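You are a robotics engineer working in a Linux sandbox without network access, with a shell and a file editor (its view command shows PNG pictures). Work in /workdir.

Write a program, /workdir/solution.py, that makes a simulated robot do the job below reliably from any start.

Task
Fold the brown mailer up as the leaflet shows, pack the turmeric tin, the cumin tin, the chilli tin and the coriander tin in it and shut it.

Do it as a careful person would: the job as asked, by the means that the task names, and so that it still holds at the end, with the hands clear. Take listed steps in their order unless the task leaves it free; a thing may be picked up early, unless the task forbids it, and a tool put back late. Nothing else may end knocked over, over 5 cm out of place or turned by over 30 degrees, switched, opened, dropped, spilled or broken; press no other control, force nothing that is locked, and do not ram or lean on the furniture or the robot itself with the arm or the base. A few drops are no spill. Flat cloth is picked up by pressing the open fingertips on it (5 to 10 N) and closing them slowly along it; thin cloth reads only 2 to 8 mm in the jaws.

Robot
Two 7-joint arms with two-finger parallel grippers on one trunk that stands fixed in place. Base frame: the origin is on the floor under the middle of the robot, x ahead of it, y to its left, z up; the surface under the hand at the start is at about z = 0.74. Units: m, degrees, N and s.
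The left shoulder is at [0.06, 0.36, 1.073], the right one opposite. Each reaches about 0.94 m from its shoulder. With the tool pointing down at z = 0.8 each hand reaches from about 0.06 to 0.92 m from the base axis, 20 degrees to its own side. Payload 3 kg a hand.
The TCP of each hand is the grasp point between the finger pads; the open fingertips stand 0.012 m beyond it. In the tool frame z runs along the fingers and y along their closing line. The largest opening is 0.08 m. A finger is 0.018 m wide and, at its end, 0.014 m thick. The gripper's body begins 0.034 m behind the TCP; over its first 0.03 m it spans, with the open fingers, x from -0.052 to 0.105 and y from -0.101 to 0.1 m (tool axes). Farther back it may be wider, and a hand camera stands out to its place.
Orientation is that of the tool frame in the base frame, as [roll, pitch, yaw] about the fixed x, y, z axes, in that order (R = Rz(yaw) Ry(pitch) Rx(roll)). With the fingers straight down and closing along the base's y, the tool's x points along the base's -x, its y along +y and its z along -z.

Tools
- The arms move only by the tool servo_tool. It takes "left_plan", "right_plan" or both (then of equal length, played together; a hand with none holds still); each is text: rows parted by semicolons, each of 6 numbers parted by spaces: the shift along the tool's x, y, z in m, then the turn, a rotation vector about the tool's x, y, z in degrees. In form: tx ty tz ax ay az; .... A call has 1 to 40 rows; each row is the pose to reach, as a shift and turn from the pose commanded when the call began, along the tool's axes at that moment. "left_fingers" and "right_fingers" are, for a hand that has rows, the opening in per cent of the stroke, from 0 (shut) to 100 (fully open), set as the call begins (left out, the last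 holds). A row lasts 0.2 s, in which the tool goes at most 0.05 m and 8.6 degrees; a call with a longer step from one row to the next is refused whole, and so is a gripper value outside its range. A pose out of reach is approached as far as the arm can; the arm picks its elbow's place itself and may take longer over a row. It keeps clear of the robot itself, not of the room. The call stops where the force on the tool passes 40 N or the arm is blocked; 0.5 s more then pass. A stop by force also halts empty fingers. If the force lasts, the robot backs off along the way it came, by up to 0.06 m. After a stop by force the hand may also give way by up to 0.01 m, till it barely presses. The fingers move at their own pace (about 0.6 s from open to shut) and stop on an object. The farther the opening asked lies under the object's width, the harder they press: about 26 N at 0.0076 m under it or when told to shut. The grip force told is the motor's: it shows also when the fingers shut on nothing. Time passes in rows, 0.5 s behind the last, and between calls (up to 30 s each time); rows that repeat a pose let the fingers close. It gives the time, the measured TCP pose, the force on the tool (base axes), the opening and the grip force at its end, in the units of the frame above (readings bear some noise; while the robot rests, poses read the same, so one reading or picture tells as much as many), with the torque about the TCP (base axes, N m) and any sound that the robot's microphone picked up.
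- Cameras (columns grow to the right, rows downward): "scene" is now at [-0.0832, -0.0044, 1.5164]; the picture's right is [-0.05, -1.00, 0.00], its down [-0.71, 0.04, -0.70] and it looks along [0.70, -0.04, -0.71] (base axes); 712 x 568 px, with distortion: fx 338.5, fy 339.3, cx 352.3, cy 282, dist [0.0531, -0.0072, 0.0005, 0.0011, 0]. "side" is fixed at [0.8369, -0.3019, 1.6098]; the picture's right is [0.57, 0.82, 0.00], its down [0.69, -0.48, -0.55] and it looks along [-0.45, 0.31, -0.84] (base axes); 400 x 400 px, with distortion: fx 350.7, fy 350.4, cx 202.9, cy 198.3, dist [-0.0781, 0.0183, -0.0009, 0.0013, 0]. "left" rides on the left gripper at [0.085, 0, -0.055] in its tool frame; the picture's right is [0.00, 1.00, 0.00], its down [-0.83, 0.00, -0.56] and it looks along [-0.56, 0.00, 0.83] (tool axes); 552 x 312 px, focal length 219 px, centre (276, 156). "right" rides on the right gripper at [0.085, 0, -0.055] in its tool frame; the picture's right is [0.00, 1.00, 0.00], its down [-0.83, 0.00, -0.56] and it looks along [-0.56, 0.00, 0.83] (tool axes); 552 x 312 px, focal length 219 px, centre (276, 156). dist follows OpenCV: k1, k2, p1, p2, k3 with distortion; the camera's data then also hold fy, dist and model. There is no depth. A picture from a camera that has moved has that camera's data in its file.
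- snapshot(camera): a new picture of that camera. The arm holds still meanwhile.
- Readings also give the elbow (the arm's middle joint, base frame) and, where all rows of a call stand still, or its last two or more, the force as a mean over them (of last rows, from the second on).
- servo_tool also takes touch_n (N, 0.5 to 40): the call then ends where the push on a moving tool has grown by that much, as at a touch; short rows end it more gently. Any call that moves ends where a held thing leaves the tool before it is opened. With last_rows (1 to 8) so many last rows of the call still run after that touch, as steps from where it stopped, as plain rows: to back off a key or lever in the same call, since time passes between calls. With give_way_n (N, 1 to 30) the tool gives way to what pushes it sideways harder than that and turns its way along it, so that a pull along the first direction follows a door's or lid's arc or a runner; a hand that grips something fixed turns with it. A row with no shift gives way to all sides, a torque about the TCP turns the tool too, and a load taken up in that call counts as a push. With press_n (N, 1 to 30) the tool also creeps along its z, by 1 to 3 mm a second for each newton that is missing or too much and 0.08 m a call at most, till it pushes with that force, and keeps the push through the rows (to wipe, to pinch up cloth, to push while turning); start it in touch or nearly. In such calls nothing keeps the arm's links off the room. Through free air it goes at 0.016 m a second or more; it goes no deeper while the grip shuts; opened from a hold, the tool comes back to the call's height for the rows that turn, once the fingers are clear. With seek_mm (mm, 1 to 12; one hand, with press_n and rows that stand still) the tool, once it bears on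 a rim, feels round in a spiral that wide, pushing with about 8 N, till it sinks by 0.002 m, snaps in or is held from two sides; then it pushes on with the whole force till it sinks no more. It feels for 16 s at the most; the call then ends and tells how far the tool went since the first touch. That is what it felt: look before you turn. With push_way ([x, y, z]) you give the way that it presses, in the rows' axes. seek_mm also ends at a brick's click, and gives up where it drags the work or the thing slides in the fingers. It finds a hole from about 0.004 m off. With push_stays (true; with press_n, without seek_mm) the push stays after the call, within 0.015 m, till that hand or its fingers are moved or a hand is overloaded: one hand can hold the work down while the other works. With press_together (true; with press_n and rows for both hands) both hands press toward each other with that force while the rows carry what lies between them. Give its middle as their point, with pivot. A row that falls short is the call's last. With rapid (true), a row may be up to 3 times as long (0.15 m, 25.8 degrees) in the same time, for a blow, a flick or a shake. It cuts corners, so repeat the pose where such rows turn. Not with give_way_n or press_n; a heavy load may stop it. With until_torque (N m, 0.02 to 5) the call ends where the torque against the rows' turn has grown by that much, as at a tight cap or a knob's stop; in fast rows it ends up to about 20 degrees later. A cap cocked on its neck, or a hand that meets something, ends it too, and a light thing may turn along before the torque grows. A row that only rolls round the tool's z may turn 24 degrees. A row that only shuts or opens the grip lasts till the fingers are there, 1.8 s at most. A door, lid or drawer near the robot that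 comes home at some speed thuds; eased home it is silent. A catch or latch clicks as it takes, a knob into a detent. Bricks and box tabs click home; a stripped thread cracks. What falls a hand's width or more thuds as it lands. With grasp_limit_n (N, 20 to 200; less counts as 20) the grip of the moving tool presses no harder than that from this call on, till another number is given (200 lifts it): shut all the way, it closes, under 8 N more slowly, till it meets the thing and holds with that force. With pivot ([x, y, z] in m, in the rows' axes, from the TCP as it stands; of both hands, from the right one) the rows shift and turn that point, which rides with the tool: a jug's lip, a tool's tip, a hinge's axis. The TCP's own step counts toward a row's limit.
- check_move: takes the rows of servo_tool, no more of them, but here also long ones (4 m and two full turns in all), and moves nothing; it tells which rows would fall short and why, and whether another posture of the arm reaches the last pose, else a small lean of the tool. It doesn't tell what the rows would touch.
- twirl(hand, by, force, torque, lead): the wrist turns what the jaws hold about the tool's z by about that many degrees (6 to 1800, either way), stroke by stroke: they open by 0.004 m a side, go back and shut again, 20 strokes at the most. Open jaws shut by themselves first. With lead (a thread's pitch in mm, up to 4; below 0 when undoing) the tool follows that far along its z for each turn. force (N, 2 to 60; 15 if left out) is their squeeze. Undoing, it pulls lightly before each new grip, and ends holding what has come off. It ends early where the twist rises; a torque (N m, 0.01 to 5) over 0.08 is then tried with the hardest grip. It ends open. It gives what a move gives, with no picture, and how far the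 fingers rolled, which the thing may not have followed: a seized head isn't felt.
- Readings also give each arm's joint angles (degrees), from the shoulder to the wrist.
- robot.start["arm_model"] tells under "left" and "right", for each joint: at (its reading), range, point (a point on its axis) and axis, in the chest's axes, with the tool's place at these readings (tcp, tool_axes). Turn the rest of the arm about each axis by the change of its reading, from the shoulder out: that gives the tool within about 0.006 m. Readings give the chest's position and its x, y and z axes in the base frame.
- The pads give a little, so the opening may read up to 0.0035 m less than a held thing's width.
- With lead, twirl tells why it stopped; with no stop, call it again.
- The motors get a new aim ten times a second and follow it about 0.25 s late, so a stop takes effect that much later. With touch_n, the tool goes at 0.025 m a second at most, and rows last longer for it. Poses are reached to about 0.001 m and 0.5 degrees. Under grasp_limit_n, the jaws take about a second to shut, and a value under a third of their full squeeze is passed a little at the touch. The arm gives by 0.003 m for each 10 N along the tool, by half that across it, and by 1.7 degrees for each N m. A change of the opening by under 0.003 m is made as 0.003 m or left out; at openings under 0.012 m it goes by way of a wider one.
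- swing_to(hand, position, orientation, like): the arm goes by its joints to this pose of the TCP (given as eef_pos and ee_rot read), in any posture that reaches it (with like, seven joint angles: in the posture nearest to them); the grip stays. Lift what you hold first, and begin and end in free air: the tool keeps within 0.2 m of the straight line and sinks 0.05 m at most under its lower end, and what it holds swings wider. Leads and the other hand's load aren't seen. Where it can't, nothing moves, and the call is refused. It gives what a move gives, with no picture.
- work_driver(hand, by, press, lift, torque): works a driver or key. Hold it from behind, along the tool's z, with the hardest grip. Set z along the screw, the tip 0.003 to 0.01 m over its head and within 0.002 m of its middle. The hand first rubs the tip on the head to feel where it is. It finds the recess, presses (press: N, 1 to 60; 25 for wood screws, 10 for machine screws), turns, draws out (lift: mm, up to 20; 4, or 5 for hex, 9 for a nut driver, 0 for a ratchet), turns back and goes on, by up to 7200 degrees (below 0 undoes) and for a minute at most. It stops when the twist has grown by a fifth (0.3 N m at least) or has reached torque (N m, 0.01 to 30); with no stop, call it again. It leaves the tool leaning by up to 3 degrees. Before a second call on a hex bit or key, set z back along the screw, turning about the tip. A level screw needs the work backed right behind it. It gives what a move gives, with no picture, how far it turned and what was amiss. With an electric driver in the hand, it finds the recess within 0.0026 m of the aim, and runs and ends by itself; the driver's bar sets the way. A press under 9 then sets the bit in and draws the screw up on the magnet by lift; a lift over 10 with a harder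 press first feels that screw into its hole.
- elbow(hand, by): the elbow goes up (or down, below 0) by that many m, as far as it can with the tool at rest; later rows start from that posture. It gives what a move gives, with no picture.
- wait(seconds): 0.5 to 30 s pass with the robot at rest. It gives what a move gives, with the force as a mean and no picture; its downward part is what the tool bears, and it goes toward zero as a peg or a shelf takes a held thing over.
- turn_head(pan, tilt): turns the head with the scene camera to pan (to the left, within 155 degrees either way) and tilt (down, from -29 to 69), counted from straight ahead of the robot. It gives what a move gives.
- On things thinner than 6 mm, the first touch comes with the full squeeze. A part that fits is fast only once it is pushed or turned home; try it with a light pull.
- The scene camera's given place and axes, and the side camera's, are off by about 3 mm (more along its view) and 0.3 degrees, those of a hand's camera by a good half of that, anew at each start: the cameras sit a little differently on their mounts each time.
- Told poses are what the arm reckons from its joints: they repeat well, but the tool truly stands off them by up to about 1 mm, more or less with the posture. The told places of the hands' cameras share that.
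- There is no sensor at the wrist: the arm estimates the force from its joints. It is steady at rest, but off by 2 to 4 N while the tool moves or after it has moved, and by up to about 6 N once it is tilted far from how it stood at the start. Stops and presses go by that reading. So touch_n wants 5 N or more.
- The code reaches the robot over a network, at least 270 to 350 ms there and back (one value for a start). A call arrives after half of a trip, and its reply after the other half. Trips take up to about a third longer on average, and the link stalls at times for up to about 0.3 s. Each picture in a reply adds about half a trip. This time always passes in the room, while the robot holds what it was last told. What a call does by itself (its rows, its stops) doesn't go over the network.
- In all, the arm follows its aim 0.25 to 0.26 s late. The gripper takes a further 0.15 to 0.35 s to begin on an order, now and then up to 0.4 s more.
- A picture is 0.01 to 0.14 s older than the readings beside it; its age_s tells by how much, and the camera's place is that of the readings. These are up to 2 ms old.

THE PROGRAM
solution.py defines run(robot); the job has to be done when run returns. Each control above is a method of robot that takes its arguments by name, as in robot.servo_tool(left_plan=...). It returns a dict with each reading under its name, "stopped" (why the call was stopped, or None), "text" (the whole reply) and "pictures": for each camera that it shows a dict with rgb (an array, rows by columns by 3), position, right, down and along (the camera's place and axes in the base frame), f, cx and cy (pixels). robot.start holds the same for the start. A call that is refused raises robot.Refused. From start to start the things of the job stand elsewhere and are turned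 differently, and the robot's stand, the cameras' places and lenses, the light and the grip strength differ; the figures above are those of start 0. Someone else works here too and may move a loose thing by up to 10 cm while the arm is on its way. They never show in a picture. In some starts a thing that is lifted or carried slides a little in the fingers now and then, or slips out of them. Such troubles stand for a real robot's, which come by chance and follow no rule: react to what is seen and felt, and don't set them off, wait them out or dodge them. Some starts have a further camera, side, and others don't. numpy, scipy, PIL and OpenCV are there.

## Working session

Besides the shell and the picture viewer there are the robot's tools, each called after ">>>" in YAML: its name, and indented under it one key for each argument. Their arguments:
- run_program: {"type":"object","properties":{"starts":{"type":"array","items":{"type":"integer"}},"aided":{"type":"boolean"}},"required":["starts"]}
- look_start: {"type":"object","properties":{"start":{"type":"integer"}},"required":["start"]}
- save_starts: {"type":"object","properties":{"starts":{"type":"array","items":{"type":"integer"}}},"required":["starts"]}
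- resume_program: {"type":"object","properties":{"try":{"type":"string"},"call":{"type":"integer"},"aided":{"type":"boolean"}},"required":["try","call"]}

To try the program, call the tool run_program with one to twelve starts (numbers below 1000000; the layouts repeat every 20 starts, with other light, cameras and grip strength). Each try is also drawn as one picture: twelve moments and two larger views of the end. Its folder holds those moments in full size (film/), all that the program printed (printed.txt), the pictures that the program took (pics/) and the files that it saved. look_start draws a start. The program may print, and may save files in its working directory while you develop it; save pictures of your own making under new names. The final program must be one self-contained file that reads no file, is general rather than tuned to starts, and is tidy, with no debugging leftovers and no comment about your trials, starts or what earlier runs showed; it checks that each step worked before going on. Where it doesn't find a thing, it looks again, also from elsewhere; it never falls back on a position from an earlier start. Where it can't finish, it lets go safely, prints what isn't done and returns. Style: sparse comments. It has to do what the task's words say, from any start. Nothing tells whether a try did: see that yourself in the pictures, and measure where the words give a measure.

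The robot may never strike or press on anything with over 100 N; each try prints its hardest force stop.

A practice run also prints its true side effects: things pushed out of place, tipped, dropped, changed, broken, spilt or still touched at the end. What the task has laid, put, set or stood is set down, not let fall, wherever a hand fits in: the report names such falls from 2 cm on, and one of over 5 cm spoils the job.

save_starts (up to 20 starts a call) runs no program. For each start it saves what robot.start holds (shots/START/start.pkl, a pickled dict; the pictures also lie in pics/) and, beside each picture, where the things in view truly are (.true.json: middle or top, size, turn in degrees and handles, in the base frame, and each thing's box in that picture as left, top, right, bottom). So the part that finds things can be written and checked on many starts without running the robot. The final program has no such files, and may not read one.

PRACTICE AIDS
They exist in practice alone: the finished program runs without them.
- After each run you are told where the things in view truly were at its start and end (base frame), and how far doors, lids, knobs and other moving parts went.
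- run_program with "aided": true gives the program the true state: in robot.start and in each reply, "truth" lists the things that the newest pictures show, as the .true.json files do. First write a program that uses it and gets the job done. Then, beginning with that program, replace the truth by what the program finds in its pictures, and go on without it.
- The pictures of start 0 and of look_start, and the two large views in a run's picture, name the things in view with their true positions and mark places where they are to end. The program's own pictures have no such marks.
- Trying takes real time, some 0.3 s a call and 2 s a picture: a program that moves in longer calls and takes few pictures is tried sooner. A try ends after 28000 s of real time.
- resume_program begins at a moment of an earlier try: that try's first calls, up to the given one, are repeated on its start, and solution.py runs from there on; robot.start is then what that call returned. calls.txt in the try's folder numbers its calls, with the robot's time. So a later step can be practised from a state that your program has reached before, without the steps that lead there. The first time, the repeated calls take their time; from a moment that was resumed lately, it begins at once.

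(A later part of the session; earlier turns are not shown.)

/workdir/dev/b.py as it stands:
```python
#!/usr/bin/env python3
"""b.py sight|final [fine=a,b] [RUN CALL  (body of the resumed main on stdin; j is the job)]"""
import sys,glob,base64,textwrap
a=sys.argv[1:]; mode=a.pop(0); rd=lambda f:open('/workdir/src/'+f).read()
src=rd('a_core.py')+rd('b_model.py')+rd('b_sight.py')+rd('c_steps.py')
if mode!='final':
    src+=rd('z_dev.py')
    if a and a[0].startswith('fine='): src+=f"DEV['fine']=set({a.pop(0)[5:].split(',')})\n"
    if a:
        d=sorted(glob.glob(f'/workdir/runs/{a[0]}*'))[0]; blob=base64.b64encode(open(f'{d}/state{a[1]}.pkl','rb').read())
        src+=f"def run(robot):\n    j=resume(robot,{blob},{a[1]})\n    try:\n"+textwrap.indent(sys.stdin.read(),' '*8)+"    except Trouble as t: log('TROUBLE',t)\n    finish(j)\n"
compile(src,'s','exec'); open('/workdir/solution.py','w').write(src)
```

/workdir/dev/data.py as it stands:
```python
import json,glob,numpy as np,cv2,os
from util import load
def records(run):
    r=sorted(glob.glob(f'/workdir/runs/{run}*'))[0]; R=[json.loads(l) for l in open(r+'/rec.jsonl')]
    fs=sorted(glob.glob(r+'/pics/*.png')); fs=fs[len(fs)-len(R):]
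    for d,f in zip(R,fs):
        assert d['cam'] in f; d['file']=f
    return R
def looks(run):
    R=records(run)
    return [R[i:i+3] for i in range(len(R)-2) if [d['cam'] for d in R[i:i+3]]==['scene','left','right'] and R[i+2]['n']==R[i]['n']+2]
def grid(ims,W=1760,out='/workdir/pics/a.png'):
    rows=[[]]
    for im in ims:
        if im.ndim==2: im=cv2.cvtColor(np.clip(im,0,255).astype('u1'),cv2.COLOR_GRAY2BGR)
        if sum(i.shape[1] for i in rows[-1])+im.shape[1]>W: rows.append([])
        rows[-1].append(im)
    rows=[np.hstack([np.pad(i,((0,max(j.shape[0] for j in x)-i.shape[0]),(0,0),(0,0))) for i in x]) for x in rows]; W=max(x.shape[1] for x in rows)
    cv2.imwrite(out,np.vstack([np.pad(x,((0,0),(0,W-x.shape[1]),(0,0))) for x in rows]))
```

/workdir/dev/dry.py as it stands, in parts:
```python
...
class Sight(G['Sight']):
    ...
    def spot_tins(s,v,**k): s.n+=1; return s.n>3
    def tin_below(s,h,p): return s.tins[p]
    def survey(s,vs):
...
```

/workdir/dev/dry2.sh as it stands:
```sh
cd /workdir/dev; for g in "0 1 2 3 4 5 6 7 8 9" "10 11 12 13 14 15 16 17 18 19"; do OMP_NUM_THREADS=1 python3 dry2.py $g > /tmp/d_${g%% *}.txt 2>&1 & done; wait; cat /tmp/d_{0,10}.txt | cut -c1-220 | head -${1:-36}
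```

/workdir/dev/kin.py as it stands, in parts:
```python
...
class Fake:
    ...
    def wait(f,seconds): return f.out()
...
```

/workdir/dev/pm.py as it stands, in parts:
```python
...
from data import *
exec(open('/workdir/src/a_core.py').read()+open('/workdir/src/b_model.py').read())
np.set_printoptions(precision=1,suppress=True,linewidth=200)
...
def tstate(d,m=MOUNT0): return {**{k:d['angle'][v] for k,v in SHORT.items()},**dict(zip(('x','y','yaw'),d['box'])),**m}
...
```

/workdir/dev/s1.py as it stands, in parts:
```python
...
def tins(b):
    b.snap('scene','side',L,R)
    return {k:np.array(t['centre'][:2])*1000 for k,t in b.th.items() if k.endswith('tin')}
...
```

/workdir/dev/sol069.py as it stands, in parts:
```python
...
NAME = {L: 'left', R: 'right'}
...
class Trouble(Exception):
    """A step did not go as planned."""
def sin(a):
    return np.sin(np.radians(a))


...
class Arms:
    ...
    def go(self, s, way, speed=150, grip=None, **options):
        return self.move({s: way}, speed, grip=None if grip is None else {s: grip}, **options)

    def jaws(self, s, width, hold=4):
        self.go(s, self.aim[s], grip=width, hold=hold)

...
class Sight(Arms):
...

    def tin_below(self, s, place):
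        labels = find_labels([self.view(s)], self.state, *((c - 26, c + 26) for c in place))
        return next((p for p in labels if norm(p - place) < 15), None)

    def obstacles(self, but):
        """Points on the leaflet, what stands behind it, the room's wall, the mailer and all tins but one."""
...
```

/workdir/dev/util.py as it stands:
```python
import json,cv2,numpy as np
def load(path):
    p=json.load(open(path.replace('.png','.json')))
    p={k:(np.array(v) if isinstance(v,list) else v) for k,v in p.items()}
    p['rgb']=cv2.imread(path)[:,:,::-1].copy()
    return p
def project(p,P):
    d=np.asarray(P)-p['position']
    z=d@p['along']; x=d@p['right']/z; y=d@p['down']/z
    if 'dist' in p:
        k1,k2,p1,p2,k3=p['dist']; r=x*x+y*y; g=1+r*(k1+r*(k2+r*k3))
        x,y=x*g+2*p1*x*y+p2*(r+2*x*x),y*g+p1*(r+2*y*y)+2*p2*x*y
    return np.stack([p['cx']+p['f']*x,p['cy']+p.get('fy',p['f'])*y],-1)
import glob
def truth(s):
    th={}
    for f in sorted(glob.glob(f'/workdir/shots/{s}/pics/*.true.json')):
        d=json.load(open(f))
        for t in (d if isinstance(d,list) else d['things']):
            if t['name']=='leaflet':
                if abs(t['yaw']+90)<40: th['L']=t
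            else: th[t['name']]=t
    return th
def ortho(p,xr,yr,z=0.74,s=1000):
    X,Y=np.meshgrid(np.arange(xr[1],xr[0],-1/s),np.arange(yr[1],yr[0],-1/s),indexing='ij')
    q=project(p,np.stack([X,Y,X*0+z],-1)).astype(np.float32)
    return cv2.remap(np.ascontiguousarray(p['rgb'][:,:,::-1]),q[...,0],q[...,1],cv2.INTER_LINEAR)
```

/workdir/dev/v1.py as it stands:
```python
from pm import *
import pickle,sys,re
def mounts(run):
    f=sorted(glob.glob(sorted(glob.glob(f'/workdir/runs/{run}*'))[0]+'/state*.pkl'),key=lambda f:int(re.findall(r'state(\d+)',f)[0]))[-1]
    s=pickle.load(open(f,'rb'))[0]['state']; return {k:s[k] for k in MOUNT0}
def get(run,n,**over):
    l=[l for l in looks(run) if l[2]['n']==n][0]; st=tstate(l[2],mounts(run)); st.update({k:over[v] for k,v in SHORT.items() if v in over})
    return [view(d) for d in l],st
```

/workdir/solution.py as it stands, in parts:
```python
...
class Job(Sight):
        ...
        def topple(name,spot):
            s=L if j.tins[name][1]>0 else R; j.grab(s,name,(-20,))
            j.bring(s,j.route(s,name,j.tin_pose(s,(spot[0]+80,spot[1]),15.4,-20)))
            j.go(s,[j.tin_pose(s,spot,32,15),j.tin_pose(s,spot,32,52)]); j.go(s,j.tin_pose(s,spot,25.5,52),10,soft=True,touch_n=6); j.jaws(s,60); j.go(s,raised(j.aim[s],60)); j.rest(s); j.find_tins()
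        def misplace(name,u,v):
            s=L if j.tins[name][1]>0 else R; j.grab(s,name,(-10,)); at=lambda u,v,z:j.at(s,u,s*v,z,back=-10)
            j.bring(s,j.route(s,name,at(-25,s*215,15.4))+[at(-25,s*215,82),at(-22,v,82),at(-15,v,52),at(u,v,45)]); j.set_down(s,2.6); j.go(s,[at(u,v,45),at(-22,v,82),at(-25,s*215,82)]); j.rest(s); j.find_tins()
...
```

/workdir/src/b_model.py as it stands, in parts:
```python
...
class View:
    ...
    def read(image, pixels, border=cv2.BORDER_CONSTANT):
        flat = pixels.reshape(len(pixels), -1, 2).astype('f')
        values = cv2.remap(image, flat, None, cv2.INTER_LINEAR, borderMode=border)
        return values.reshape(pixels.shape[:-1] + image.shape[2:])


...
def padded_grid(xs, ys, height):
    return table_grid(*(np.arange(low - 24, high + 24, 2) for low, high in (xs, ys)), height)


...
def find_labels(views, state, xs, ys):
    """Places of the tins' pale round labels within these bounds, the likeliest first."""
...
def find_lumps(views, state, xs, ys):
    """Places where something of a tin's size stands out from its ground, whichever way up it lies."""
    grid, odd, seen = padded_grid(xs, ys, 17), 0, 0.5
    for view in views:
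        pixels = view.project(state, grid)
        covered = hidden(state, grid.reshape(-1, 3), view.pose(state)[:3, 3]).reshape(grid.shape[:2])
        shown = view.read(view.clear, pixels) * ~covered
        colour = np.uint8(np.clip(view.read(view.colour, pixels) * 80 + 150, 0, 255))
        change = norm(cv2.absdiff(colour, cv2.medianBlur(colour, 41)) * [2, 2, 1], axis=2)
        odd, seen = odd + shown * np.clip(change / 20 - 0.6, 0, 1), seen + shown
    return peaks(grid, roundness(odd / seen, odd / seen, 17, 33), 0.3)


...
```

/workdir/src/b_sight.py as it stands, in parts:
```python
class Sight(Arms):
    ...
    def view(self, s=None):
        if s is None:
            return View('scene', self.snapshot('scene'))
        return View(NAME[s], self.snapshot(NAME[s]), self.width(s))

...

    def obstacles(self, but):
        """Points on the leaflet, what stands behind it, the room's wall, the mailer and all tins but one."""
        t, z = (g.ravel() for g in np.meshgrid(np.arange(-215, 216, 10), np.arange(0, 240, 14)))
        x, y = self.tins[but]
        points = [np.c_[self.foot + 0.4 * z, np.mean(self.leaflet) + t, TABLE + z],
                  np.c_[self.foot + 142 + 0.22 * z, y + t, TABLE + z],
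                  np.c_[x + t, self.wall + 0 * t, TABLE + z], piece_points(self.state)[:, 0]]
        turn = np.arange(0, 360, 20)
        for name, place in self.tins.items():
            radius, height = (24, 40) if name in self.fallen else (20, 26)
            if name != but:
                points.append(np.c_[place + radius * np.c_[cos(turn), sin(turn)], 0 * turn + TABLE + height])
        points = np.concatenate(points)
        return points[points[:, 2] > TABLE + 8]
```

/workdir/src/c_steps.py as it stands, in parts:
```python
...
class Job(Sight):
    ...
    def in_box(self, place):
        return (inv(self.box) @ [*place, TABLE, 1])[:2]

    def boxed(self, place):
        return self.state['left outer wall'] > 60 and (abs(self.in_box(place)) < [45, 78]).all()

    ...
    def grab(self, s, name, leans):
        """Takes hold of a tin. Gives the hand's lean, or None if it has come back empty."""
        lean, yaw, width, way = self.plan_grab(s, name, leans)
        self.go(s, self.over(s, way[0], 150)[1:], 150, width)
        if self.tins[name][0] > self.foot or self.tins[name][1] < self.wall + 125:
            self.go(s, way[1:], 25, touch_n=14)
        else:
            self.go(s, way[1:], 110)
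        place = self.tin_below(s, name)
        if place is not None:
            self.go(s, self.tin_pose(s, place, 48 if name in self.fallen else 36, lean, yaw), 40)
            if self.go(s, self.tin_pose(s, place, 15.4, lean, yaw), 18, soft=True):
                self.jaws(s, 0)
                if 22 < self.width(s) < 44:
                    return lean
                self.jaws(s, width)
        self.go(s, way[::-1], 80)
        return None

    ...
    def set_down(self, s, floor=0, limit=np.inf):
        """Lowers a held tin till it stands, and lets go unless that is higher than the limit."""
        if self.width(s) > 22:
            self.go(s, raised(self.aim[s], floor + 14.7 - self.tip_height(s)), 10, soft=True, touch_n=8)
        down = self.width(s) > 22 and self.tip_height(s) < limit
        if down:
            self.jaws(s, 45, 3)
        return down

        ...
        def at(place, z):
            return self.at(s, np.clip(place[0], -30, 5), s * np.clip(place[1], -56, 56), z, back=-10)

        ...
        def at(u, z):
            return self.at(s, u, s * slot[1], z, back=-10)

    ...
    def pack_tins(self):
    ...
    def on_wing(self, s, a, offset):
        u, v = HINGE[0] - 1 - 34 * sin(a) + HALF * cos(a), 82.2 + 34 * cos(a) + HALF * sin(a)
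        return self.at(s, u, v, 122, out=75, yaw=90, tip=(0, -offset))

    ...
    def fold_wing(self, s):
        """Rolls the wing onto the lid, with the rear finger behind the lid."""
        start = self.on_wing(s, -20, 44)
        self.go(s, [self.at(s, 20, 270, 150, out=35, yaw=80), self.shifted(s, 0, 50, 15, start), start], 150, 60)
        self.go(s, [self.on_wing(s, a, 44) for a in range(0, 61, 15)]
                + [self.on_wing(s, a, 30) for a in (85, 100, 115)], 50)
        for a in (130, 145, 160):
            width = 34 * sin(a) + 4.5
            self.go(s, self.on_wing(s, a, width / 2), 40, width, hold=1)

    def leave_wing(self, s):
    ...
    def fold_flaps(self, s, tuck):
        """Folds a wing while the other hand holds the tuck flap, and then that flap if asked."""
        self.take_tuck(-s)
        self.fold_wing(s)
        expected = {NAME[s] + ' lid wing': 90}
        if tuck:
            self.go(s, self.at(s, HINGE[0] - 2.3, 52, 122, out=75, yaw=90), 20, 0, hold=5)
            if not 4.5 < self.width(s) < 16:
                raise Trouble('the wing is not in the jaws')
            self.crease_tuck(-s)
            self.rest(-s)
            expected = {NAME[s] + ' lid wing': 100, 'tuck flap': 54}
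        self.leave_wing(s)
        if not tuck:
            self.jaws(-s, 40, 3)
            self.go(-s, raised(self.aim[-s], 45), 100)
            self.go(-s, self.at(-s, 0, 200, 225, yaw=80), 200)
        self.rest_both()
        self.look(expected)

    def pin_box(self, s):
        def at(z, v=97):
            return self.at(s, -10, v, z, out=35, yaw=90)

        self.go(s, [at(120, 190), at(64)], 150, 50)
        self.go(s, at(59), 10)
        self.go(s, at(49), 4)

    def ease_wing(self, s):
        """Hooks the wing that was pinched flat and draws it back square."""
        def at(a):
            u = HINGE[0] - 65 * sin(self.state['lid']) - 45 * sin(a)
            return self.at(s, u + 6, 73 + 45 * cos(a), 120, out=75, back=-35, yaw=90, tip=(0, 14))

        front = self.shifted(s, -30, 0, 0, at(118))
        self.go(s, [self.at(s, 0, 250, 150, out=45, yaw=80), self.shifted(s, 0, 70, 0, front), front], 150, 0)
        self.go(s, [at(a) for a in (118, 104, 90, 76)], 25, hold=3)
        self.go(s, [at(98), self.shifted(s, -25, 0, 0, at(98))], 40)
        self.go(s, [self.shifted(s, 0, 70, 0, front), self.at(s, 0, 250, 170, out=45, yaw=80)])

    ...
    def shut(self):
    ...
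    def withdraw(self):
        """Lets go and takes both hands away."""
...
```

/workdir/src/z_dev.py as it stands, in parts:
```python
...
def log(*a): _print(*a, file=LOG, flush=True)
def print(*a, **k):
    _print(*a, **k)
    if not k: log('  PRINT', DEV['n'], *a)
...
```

```bash
cd /workdir && cat > dev/jl.py <<'E'
#!/usr/bin/env python3
import sys,json,glob,numpy as np
r=sorted(glob.glob(f'/workdir/runs/{sys.argv[1]}*'))[0]; a,b=map(int,sys.argv[2:4]); hs=sys.argv[4] if sys.argv[4:] else 'lr'
for l in open(r+'/joints.jsonl'):
    d=json.loads(l)
    if a<=d['n']<=b: print(d['n'],*d['where'][:1],*[f"{h[0]}{np.round(np.array(d[h+'_eef_pos'])*1000-[0,0,752.4]).astype(int).tolist()} F{np.round(d[h+'_force']).astype(int).tolist()} w{d[h+'_width']*1000:.0f}".replace(', ',',') for h in('left','right') if h[0] in hs])
E
chmod +x dev/jl.py; dev/jl.py 074 582 588 l; dev/jl.py 074 607 612 l; dev/jl.py 074 887 906; grep -h -A8 "fold_flaps r True" runs/069_start{1,8,17,18}/log.txt | grep "shut_lid"; grep -h "leave_wing l" runs/069_start*/log.txt; cd dev; python3 - <<'E'
from data import *
R=[d for d in records('074') if d['where'] and d['where'][0].startswith('grab') and d['n']>550][:4]
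grid([cv2.imread(d['file']) for d in R],1200)
E
```

```text
582 grab+3 l[518,281,55] F[-1,1,2] w70
583 grab+7 l[658,283,54] F[-2,0,3] w70
585 grab+16 l[518,281,55] F[-1,1,2] w70
586 pack_tins+3 l[520,280,150] F[0,0,1] w70
587 pack_tins+3 l[520,280,150] F[-1,0,1] w70
607 grab+3 l[518,281,55] F[0,2,2] w70
608 grab+7 l[658,283,55] F[0,0,0] w70
610 grab+16 l[518,281,55] F[0,1,0] w70
611 pack_tins+3 l[519,280,151] F[-1,0,1] w70
887 pin_box+4 l[520,280,150] F[-2,-1,0] w50 r[502,-106,62] F[3,-1,0] w50
888 pin_box+5 l[520,280,150] F[-2,-1,0] w50 r[502,-105,56] F[4,0,1] w50
889 pin_box+6 l[520,280,150] F[-2,-1,0] w50 r[502,-105,51] F[1,0,11] w50
890 ease_wing+7 l[479,53,108] F[0,4,3] w0 r[502,-106,51] F[1,0,10] w50
891 ease_wing+8 l[504,86,108] F[-2,0,3] w0 r[502,-106,51] F[2,0,11] w50
892 ease_wing+9 l[479,68,108] F[-1,2,2] w0 r[502,-106,51] F[2,0,11] w50
893 ease_wing+10 l[504,259,167] F[-2,0,3] w0 r[502,-106,51] F[1,-1,11] w50
894 shut+4 l[520,281,150] F[-1,0,1] w0 r[502,-106,51] F[2,0,10] w50
898 shut_lid+14 l[554,-20,185] F[-2,0,1] w44 r[502,-106,51] F[2,0,10] w50
899 shut_lid+15 l[482,-23,75] F[-5,1,7] w45 r[502,-106,51] F[2,0,9] w50
900 shut_lid+16 l[463,-22,79] F[4,0,2] w50 r[502,-106,50] F[3,0,8] w50
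901 shut_lid+17 l[459,-23,56] F[0,0,3] w50 r[502,-106,50] F[3,0,8] w50
902 shut_lid+18 l[459,-23,55] F[0,0,2] w50 r[502,-106,50] F[3,0,8] w50
903 shut_lid+19 l[459,-22,75] F[-2,0,0] w50 r[502,-106,50] F[3,0,8] w50
904 shut_lid+20 l[459,-22,135] F[-2,1,-1] w50 r[502,-106,50] F[4,0,7] w50
905 shut+7 l[459,-22,134] F[-2,1,-1] w50 r[502,-134,97] F[3,-1,0] w50
906 shut+8 l[521,279,150] F[-3,0,0] w50 r[502,-134,97] F[2,-1,-1] w50
509 shut_lid l t1103   back=91 lid=89 tuck=90
521 shut_lid l t1108   back=91 lid=90 tuck=90
552 shut_lid l t1172   back=91 lid=90 tuck=90
492 shut_lid l t1049   back=91 lid=90 tuck=90 llw=88?
474 leave_wing l t994   llw=87
517 leave_wing l t1064   llw=86
457 leave_wing l t942  off[2.  1.3 0. ] llw=86
486 leave_wing l t999  off[ 1.5 -0.1  0.2] llw=84
```

View /workdir/pics/a.png

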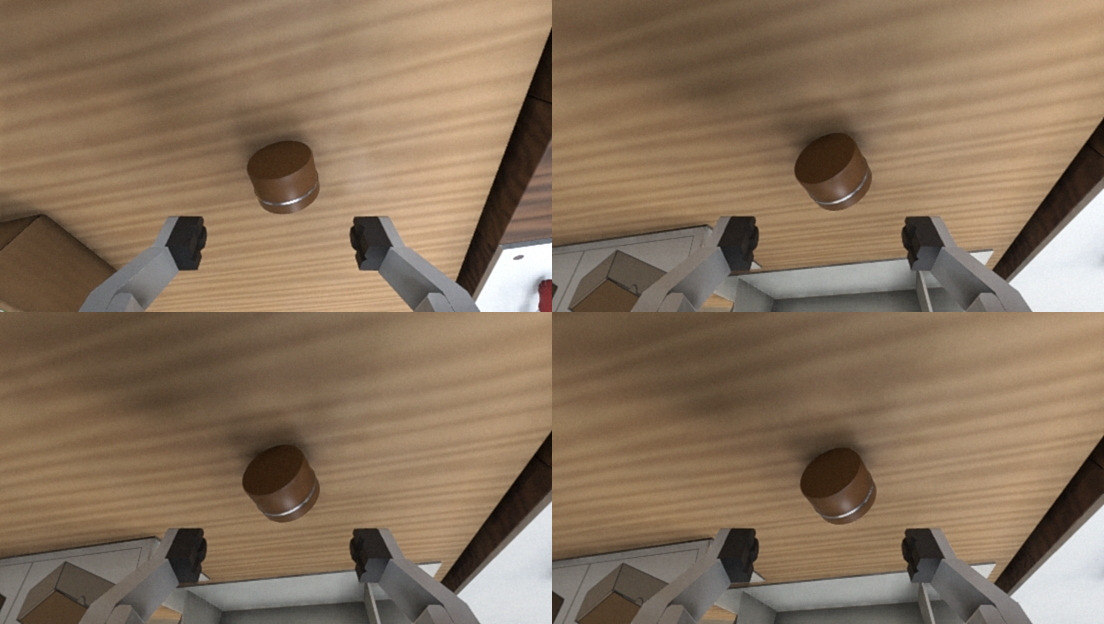

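```bash
cd /workdir/dev; cat > x3.py <<'E'
from v1 import *
st=tstate(records('074')[-1],mounts('074'))
R=[d for d in records('074') if d['where'] and d['where'][0].startswith('grab')]
for d in R[:8]:
    v=view(d); st=tstate(d,mounts('074')); tcp=np.array(d['reply'][d['cam']+'_eef_pos'][:2])*1000; k,p=min(d['tins'].items(),key=lambda t:norm(np.array(t[1][:2])-tcp))
    print(d['n'],k,*[[q-p[:2] for q in find_lumps([v],st,*((c-w,c+w) for c in tcp))] for w in (26,50,70)])
ims=[cv2.resize(cv2.imread(d['file'])[180:400,230:480] if d['cam']=='scene' else cv2.imread(d['file']),None,fx=1.4 if d['cam']=='scene' else 1,fy=1.4 if d['cam']=='scene' else 1) for d in records('074') if d['n'] in (895,896,897,909,910,911)]
grid(ims,1500)
E
python3 x3.py
```

```text
371 cumin [array([ 8.9, -3.3])] [array([ 8.7, -3.3])] [array([ 8.7, -3.3])]
402 coriander [array([-6.7, -2. ])] [array([-6.6, -1.7])] [array([-6.6, -1.7])]
482 chilli [array([0.4, 0. ])] [array([0.4, 0. ])] [array([0.4, 0. ])]
517 turmeric [array([ 3.6, -0.1])] [array([ 3.3, -0.1])] [array([ 3.3, -0.1])]
555 cumin [array([ 6.5, -2.1])] [array([ 6.5, -2.1])] [array([ 6.5, -2.1])]
584 cumin [] [] []
609 cumin [] [] []
631 cumin [] [] []
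```

View /workdir/pics/a.png

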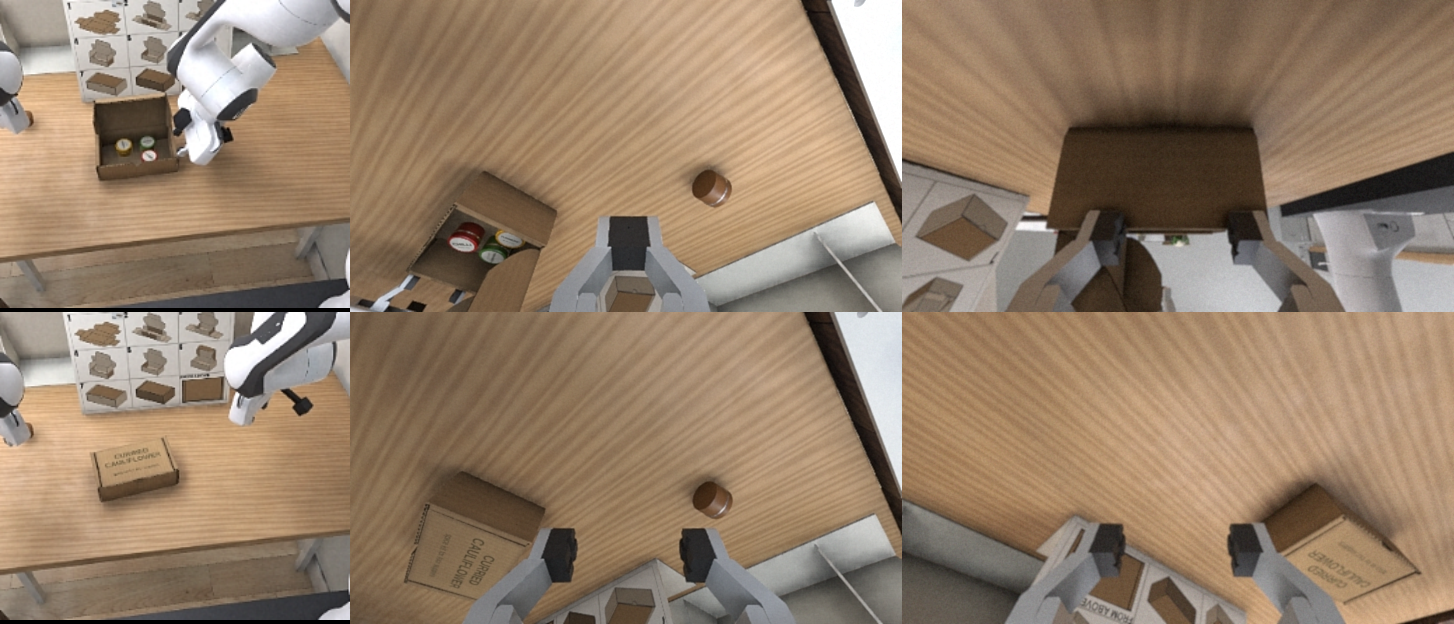

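```bash
cd /workdir && python3 - <<'E'
p='/workdir/src/b_sight.py'; s=open(p).read()
a=s.index('    def tin_below'); b=s.index('    def obstacles')
s=s[:a]+'''    def tin_below(self, s, place):
        labels = find_labels([self.view(s)], self.state, *((c - 26, c + 26) for c in place))
        return next((p for p in labels if norm(p - place) < 15), None)

'''+s[b:]
open(p,'w').write(s)
p='/workdir/src/b_model.py'; s=open(p).read()
s=s.replace("padded_grid(xs, ys, 17)","padded_grid(xs, ys, 19)")
open(p,'w').write(s)
p='/workdir/src/c_steps.py'; s=open(p).read()
s=s.replace("place = self.tin_below(s, name)","place = self.tins[name] if name in self.fallen else self.tin_below(s, self.tins[name])")
s=s.replace("for a in (118, 104, 90, 76)]","for a in (118, 104, 92, 83)]")
s=s.replace("""        for a in (130, 145, 160):
            width = 34 * sin(a) + 4.5
            self.go(s, self.on_wing(s, a, width / 2), 40, width, hold=1)
""","""        for a in (130, 147, 165):
            width = 34 * sin(a) + 4.5
            self.go(s, self.on_wing(s, a, width / 2), 40, width, hold=1)
""")
s=s.replace("""            expected = {NAME[s] + ' lid wing': 100, 'tuck flap': 54}
""","""            expected = {NAME[s] + ' lid wing': 100, 'tuck flap': 54}
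        else:
            self.wait(5)
""")
s=s.replace("""        self.go(s, [at(120, 190), at(64)], 150, 50)
        self.go(s, at(59), 10)
        self.go(s, at(49), 4)""","""        self.go(s, [at(120, 190), at(64)], 150, 56)
        self.go(s, at(59), 10)
        self.go(s, at(47.5), 4)""")
open(p,'w').write(s)
E
sed -i 's/def tin_below(s,h,p): return s.tins\[p\]/def tin_below(s,h,p): return p/' dev/dry.py
head -9 dev/expA.txt > dev/expB.txt; cat >> dev/expB.txt <<'E'
topple(right[0],(470,-290)); misplace(right[0],-5,-3); topple(left[0],(440,290))
DEV['fine']={'slide_tin'}
def ft(f=j.find_tins):
    if DEV['n']>720: raise Trouble('budget')
    f(); log('   ',{k[:3]:(j.in_box(p).round().tolist(),j.in_box(TRUE_TINS[k][:2]).round().tolist()) for k,p in j.tins.items() if j.boxed(p) or j.boxed(TRUE_TINS[k][:2])})
j.find_tins=ft
try: j.pack_tins()
except Trouble as t: log(t); j.withdraw()
j.fold_flaps(R,False); j.fold_flaps(L,True); j.shut()
E
python3 dev/b.py sight 069_start1 365 < dev/expB.txt
```

```text
(no output)
```

>>> resume_program:
  try: "069_start1"
  call: 365
  aided: true

```text
start 1: the program ran to its end; ended at 1634 s after 432 calls; force stops 0; side effects: kit cumin was dropped, not set down; cumin tin was let fall 6 cm into its place; picture: runs/075_start1/film.png
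truly, at the start (base frame, m): brown mailer middle [0.427, -0.111, 0.741], turned -103.0 degrees; turmeric tin middle [0.488, 0.155, 0.753], turned -29.0 degrees; brown mailer inside top [0.431, -0.112, 0.743], turned -103.0 degrees; cumin tin middle [0.599, 0.285, 0.753], turned -70.0 degrees; chilli tin middle [0.505, -0.33, 0.753], turned 70.0 degrees; coriander tin middle [0.74, -0.344, 0.753], turned -21.0 degrees; leaflet middle [0.784, -0.07, 0.887], turned -90.0 degrees; brown mailer right lid wing middle [0.563, -0.246, 0.741], turned to 0.0 degrees (shut 90.0, open 0.0); leaflet middle [0.931, 0.215, 0.885], turned 90.0 degrees; brown mailer right back ear middle [0.48, -0.24, 0.741], turned to 0.0 degrees (shut 90.0, open 0.0); brown mailer left lid wing middle [0.607, -0.047, 0.741], turned to 0.0 degrees (shut 90.0, open 0.0); brown mailer right inner wall middle [0.387, -0.289, 0.741], turned to 0.0 degrees (shut 90.0, open 0.0); brown mailer right wall top middle [0.393, -0.259, 0.741], turned to 0.0 degrees (shut 90.0, open 0.0); brown mailer right outer wall middle [0.4, -0.229, 0.741], turned to -0.0 degrees (shut 90.0, open 0.0); brown mailer left back ear middle [0.53, -0.018, 0.741], turned to 0.0 degrees (shut 90.0, open 0.0); brown mailer left inner wall middle [0.467, 0.066, 0.741], turned to 0.0 degrees (shut 90.0, open 0.0)
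truly, at the end (base frame, m): brown mailer middle [0.51, 0.002, 0.741], turned -89.0 degrees; turmeric tin middle [0.535, 0.032, 0.756], turned 9.0 degrees; brown mailer inside top [0.514, 0.002, 0.743], turned -89.0 degrees; cumin tin middle [0.812, 0.327, 0.753], turned -14.0 degrees; brown mailer left wall top middle [0.508, 0.092, 0.797], turned to 90.4 degrees (shut 90.0, open 0.0); brown mailer right wall top middle [0.511, -0.088, 0.796], turned to 90.6 degrees (shut 90.0, open 0.0); brown mailer left outer wall middle [0.508, 0.096, 0.769], turned to 89.5 degrees (shut 90.0, open 0.0); brown mailer right outer wall middle [0.511, -0.092, 0.769], turned to 89.5 degrees (shut 90.0, open 0.0); brown mailer left lid wing middle [0.508, 0.084, 0.776], turned to 88.8 degrees (shut 90.0, open 0.0); brown mailer left inner wall middle [0.508, 0.088, 0.769], turned to 88.8 degrees (shut 90.0, open 0.0); brown mailer right inner wall middle [0.511, -0.084, 0.769], turned to 88.6 degrees (shut 90.0, open 0.0); brown mailer right lid wing middle [0.511, -0.078, 0.776], turned to 96.4 degrees (shut 90.0, open 0.0); brown mailer lid middle [0.51, 0.002, 0.796], turned to 89.3 degrees (shut 90.0, open 0.0); brown mailer back wall middle [0.563, 0.003, 0.769], turned to 91.2 degrees (shut 90.0, open 0.0); brown mailer tuck flap middle [0.458, 0.001, 0.771], turned to 90.2 degrees (shut 90.0, open 0.0); brown mailer front wall middle [0.455, 0.001, 0.769], turned to 89.1 degrees (shut 90.0, open 0.0)
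truly, parts that move: brown mailer right lid wing turns from 90 (shut) to 0 (open) degrees: 0 at the start, 0 to 163 on the way, 96.4 at the end; brown mailer right back ear turns from 90 (shut) to 0 (open) degrees: 0 at the start, 0 to 89.5 on the way, 89.5 at the end; brown mailer left lid wing turns from 90 (shut) to 0 (open) degrees: 0 at the start, 0 to 172 on the way, 88.8 at the end; brown mailer right inner wall turns from 90 (shut) to 0 (open) degrees: 0 at the start, 0 to 88.6 on the way, 88.6 at the end; brown mailer right wall top turns from 90 (shut) to 0 (open) degrees: 0 at the start, 0 to 90.7 on the way, 90.6 at the end; brown mailer right outer wall turns from 90 (shut) to 0 (open) degrees: -0 at the start, -0 to 89.5 on the way, 89.5 at the end; brown mailer left back ear turns from 90 (shut) to 0 (open) degrees: 0 at the start, 0 to 89.5 on the way, 89.5 at the end; brown mailer left inner wall turns from 90 (shut) to 0 (open) degrees: 0 at the start, 0 to 88.8 on the way, 88.8 at the end
```

```bash
cd /workdir; sed "s/\.0//g; s/, /,/g" runs/075_start1/log.txt | cut -c1-260 | grep -v "tins [23]  >" | head -70
```

```text
{'turmeric': array([668.8,370.5]),'cumin': array([668.5,290.1]),'chilli': array([ 667.7,-369.8]),'coriander': array([ 669.4,-290.2])}
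   [377]  r F[1 2 4] w38.7   stopped in row 4 (right hand): the force on the tool changed by as much as was asked; the commanded pose now l  
<399 tins 4 {'cor': 19} >
<415 tins 3 {'cor': 19} >
<419 tins 3 {'cor': 9} >
<423 tins 3 {'cor': 8} >
<427 tins 4 {'cor': 8} cumin >
<435 tins 3 {'cor': 18} >
<439 tins 3 {'cor': 9} >
<443 tins 3 {'cor': 9} >
<447 tins 4 {'cor': 8} cumin >
    {'cor': ([-12,-6],[-19,-3])}
   [452] slide_tin+6 r F[ 2 -2  2] w0     
   [453] slide_tin+7 r F[0 0 1] w0   stopped in row 15 (right hand): the force on the tool changed by as much as was asked; the commanded pose now   
   [454] slide_tin+9 r F[-1 -2 10] w0     
451 slide_tin r coriander t949   
   [457] pack+20 r F[ 1 -1  1] w0   stopped in row 5 (right hand): the force on the tool changed by as much as was asked; the commanded pose now l  
450 pack coriander t958   
<463 tins 3 {'cor': 17} >
<467 tins 3 {'cor': 8} >
<471 tins 3 {'cor': 7} >
<475 tins 4 {'cor': 6} cumin >
    {'cor': ([-15,-12],[-21,-11])}
   [481] slide_tin+6 r F[ 0 -1  1] w0     
   [482] slide_tin+7 r F[1 0 1] w0   stopped in row 13 (right hand): the force on the tool changed by as much as was asked; the commanded pose now   
   [483] slide_tin+9 r F[-3 -1  6] w0     
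480 slide_tin r coriander t1004   
479 pack coriander t1016   
<493 tins 3 {'cor': 16} >
<497 tins 3 {'cor': 9} >
<501 tins 3 {'cor': 9} >
<505 tins 4 {'cor': 9} cumin >
    {'cor': ([26,-24],[17,-25])}
508 pack chilli t1080   
<527 tins 3 {'cor': 16} >
<531 tins 3 {'cor': 13} >
<535 tins 3 {'cor': 9} >
<539 tins 4 {'cor': 9} cumin >
    {'chi': ([-17,-30],[-18,-29]),'cor': ([26,-22],[18,-25])}
542 pack turmeric t1153   
<565 tins 3 {'cor': 15} >
<569 tins 3 {'cor': 13} >
<573 tins 3 {'cor': 12} >
<577 tins 4 {'cor': 11} cumin >
    {'tur': ([27,30],[24,30]),'chi': ([-18,-30],[-19,-29]),'cor': ([23,-18],[17,-27])}
580 park cumin t1207   
<593 tins 3 {'cor': 16} >
<597 tins 3 {'cor': 13} >
<601 tins 3 {'cor': 12} >
<605 tins 4 {'cum': 7,'cor': 11} cumin >
    {'tur': ([27,30],[25,29]),'chi': ([-18,-30],[-19,-29]),'cor': ([23,-19],[17,-27])}
608 pack cumin t1251   
<620 tins 3 {'cor': 16} >
<624 tins 3 {'cor': 10} >
<628 tins 3 {'cor': 9} >
<632 tins 4 {'cum': 4,'cor': 9} cumin >
    {'tur': ([27,30],[25,30]),'chi': ([-18,-30],[-19,-29]),'cor': ([24,-21],[17,-27])}
636 pack cumin t1302   
<647 tins 3 {'cor': 17} >
<651 tins 3 {'cor': 14} >
<655 tins 3 {'cor': 10} >
<659 tins 4 {'cum': 5,'cor': 9} cumin >
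    {'tur': ([27,30],[25,30]),'chi': ([-18,-30],[-19,-29]),'cor': ([24,-21],[17,-27])}
661 pack cumin t1348   
<672 tins 3 {'cor': 15} >
<676 tins 3 {'cor': 14} >
<680 tins 3 {'cor': 12} >
<684 tins 4 {'cum': 6,'cor': 11} cumin >
    {'tur': ([28,30],[25,30]),'chi': ([-18,-30],[-19,-29]),'cor': ([23,-17],[17,-27])}
688 park cumin t1402   
```

```bash
cd /workdir && sed "s/\.0//g; s/, /,/g" runs/075_start1/log.txt | cut -c1-150 | grep -v "tins 3 \|^    {" | tail -n +31; dev/jl.py 075 583 588 l; dev/jl.py 075 611 616 l;  dev/jl.py 075 639 641 l; dev/jl.py 075 688 700 l; dev/jl.py 075 716 742 l
```

```text
688 park cumin t1402   
<713 tins 4 {'cum': 166,'cor': 8} cumin >
715 park cumin t1429   
431 pack_tins t1429   
the hand has no room at the cumin tin
715 withdraw t1447   
730 fold_wing r t1469   rlw=163
736 leave_wing r t1481   tuck=-1 rlw=96
<746 rlw:88/96     >
724 fold_flaps r False t1492   
<750 rlw:88/96     >
752 fold_wing l t1518  off[2.5 0.9 0.3] llw=165
758 crease_tuck r t1530  off[2.6 0.2 2.2] lid=1 tuck=56 llw=172
762 leave_wing l t1538  off[6.5 1.7 0.8] llw=104
<768 tuck:57/56 llw:107/104     >
746 fold_flaps l True t1540   
771 ease_wing l t1569   llw=84
<779 llw:86/84     >
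779 shut_lid l t1614   lid=89 tuck=90 llw=89
<794 lid:90/89     >
768 shut t1629   
END [509.8   2.    1. ] front=89 back=91 lid=89 tuck=90 lfe=90 lbe=90 low=90 lwt=90 liw=89 llw=89 rfe=90 rbe=90 row=90 rwt=91 riw=89 rlw=96 {'tur': [2
583 grab+10 l[446,300,48] F[1,1,1] w69
584 grab+11 l[446,300,15] F[0,-3,2] w69
585 grab+12 l[446,300,16] F[0,-2,2] w43
586 park+8 l[668,291,22] F[-1,1,0] w43
587 park+9 l[669,291,16] F[-1,0,2] w42
588 park+9 l[669,290,14] F[-1,1,1] w45
611 grab+10 l[660,288,48] F[1,1,0] w70
612 grab+11 l[660,289,15] F[0,-1,1] w70
613 grab+12 l[660,289,15] F[0,-1,1] w44
614 grab+15 l[660,289,15] F[0,-1,1] w70
615 grab+16 l[517,280,55] F[0,0,1] w70
616 pack_tins+3 l[520,281,150] F[1,-1,0] w70
639 grab+10 l[662,283,48] F[-1,0,0] w70
640 grab+11 l[661,282,16] F[-2,1,0] w70
641 grab+12 l[661,282,15] F[-2,1,0] w44
688 pack_tins+4 l[520,281,150] F[0,-1,0] w70
689 grab+3 l[518,281,55] F[-3,0,2] w70
690 grab+7 l[660,272,55] F[-1,-1,1] w70
691 grab+10 l[660,272,48] F[-2,0,2] w70
692 grab+11 l[660,272,15] F[-1,0,0] w70
693 grab+12 l[660,272,15] F[-1,0,0] w44
694 park+8 l[667,290,22] F[0,0,2] w44
695 park+9 l[667,290,15] F[-1,0,4] w44
696 park+9 l[667,290,15] F[-1,1,2] w45
697 park+10 l[667,290,49] F[-2,-1,0] w45
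698 park+11 l[520,280,150] F[-1,1,0] w45
716 withdraw+4 l[520,280,150] F[0,0,1] w65
717 withdraw+6 l[519,281,228] F[-2,1,-2] w65
718 withdraw+7 l[449,280,239] F[1,-1,0] w65
719 withdraw+4 l[450,281,240] F[1,0,1] w65
720 withdraw+6 l[450,281,239] F[1,0,1] w65
721 withdraw+7 l[450,281,239] F[2,0,0] w65
722 withdraw+8 l[520,280,150] F[-1,3,1] w65
723 withdraw+8 l[520,280,150] F[0,2,0] w65
724 withdraw+8 l[520,280,150] F[-1,1,1] w65
725 take_tuck+4 l[553,-24,226] F[-1,2,0] w70
729 take_tuck+7 l[554,-24,188] F[-1,1,2] w70
730 take_tuck+8 l[554,-25,188] F[-1,0,2] w3
731 fold_wing+3 l[554,-25,188] F[0,0,1] w3
732 fold_wing+4 l[554,-24,188] F[-1,2,2] w3
733 fold_wing+8 l[554,-25,188] F[0,2,2] w3
734 fold_wing+8 l[554,-25,188] F[1,2,2] w3
735 fold_wing+8 l[554,-25,188] F[2,0,1] w3
736 fold_flaps+13 l[554,-25,188] F[2,0,1] w3
737 leave_wing+1 l[554,-25,188] F[1,2,1] w3
738 leave_wing+2 l[554,-25,188] F[1,2,1] w3
739 fold_flaps+16 l[554,-25,188] F[1,1,0] w40
740 fold_flaps+17 l[554,-24,233] F[0,1,-1] w40
741 fold_flaps+18 l[501,199,225] F[0,1,1] w40
742 fold_flaps+19 l[520,280,150] F[0,-1,2] w40
```

```bash
cd /workdir && python3 - <<'E'
p='/workdir/src/c_steps.py'; s=open(p).read()
s=s.replace("48 if name in self.fallen else 36, lean","45, lean")
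s=s.replace("if 22 < self.width(s) < 44:\n                    return lean","if 22 < self.width(s) < width - 5:\n                    return lean")
s=s.replace("self.jaws(s, 45, 3)\n        return down","self.jaws(s, self.width(s) + 6.4, 3)\n        return down")
s=s.replace("""        else:
            self.wait(5)
""","")
s=s.replace("(118, 104, 92, 83)","(118, 104, 94, 86)")
open(p,'w').write(s)
E
python3 dev/b.py sight; df -h /workdir | tail -1
```

```text
/dev/vda        252G  2.3G   79G   3% /
```

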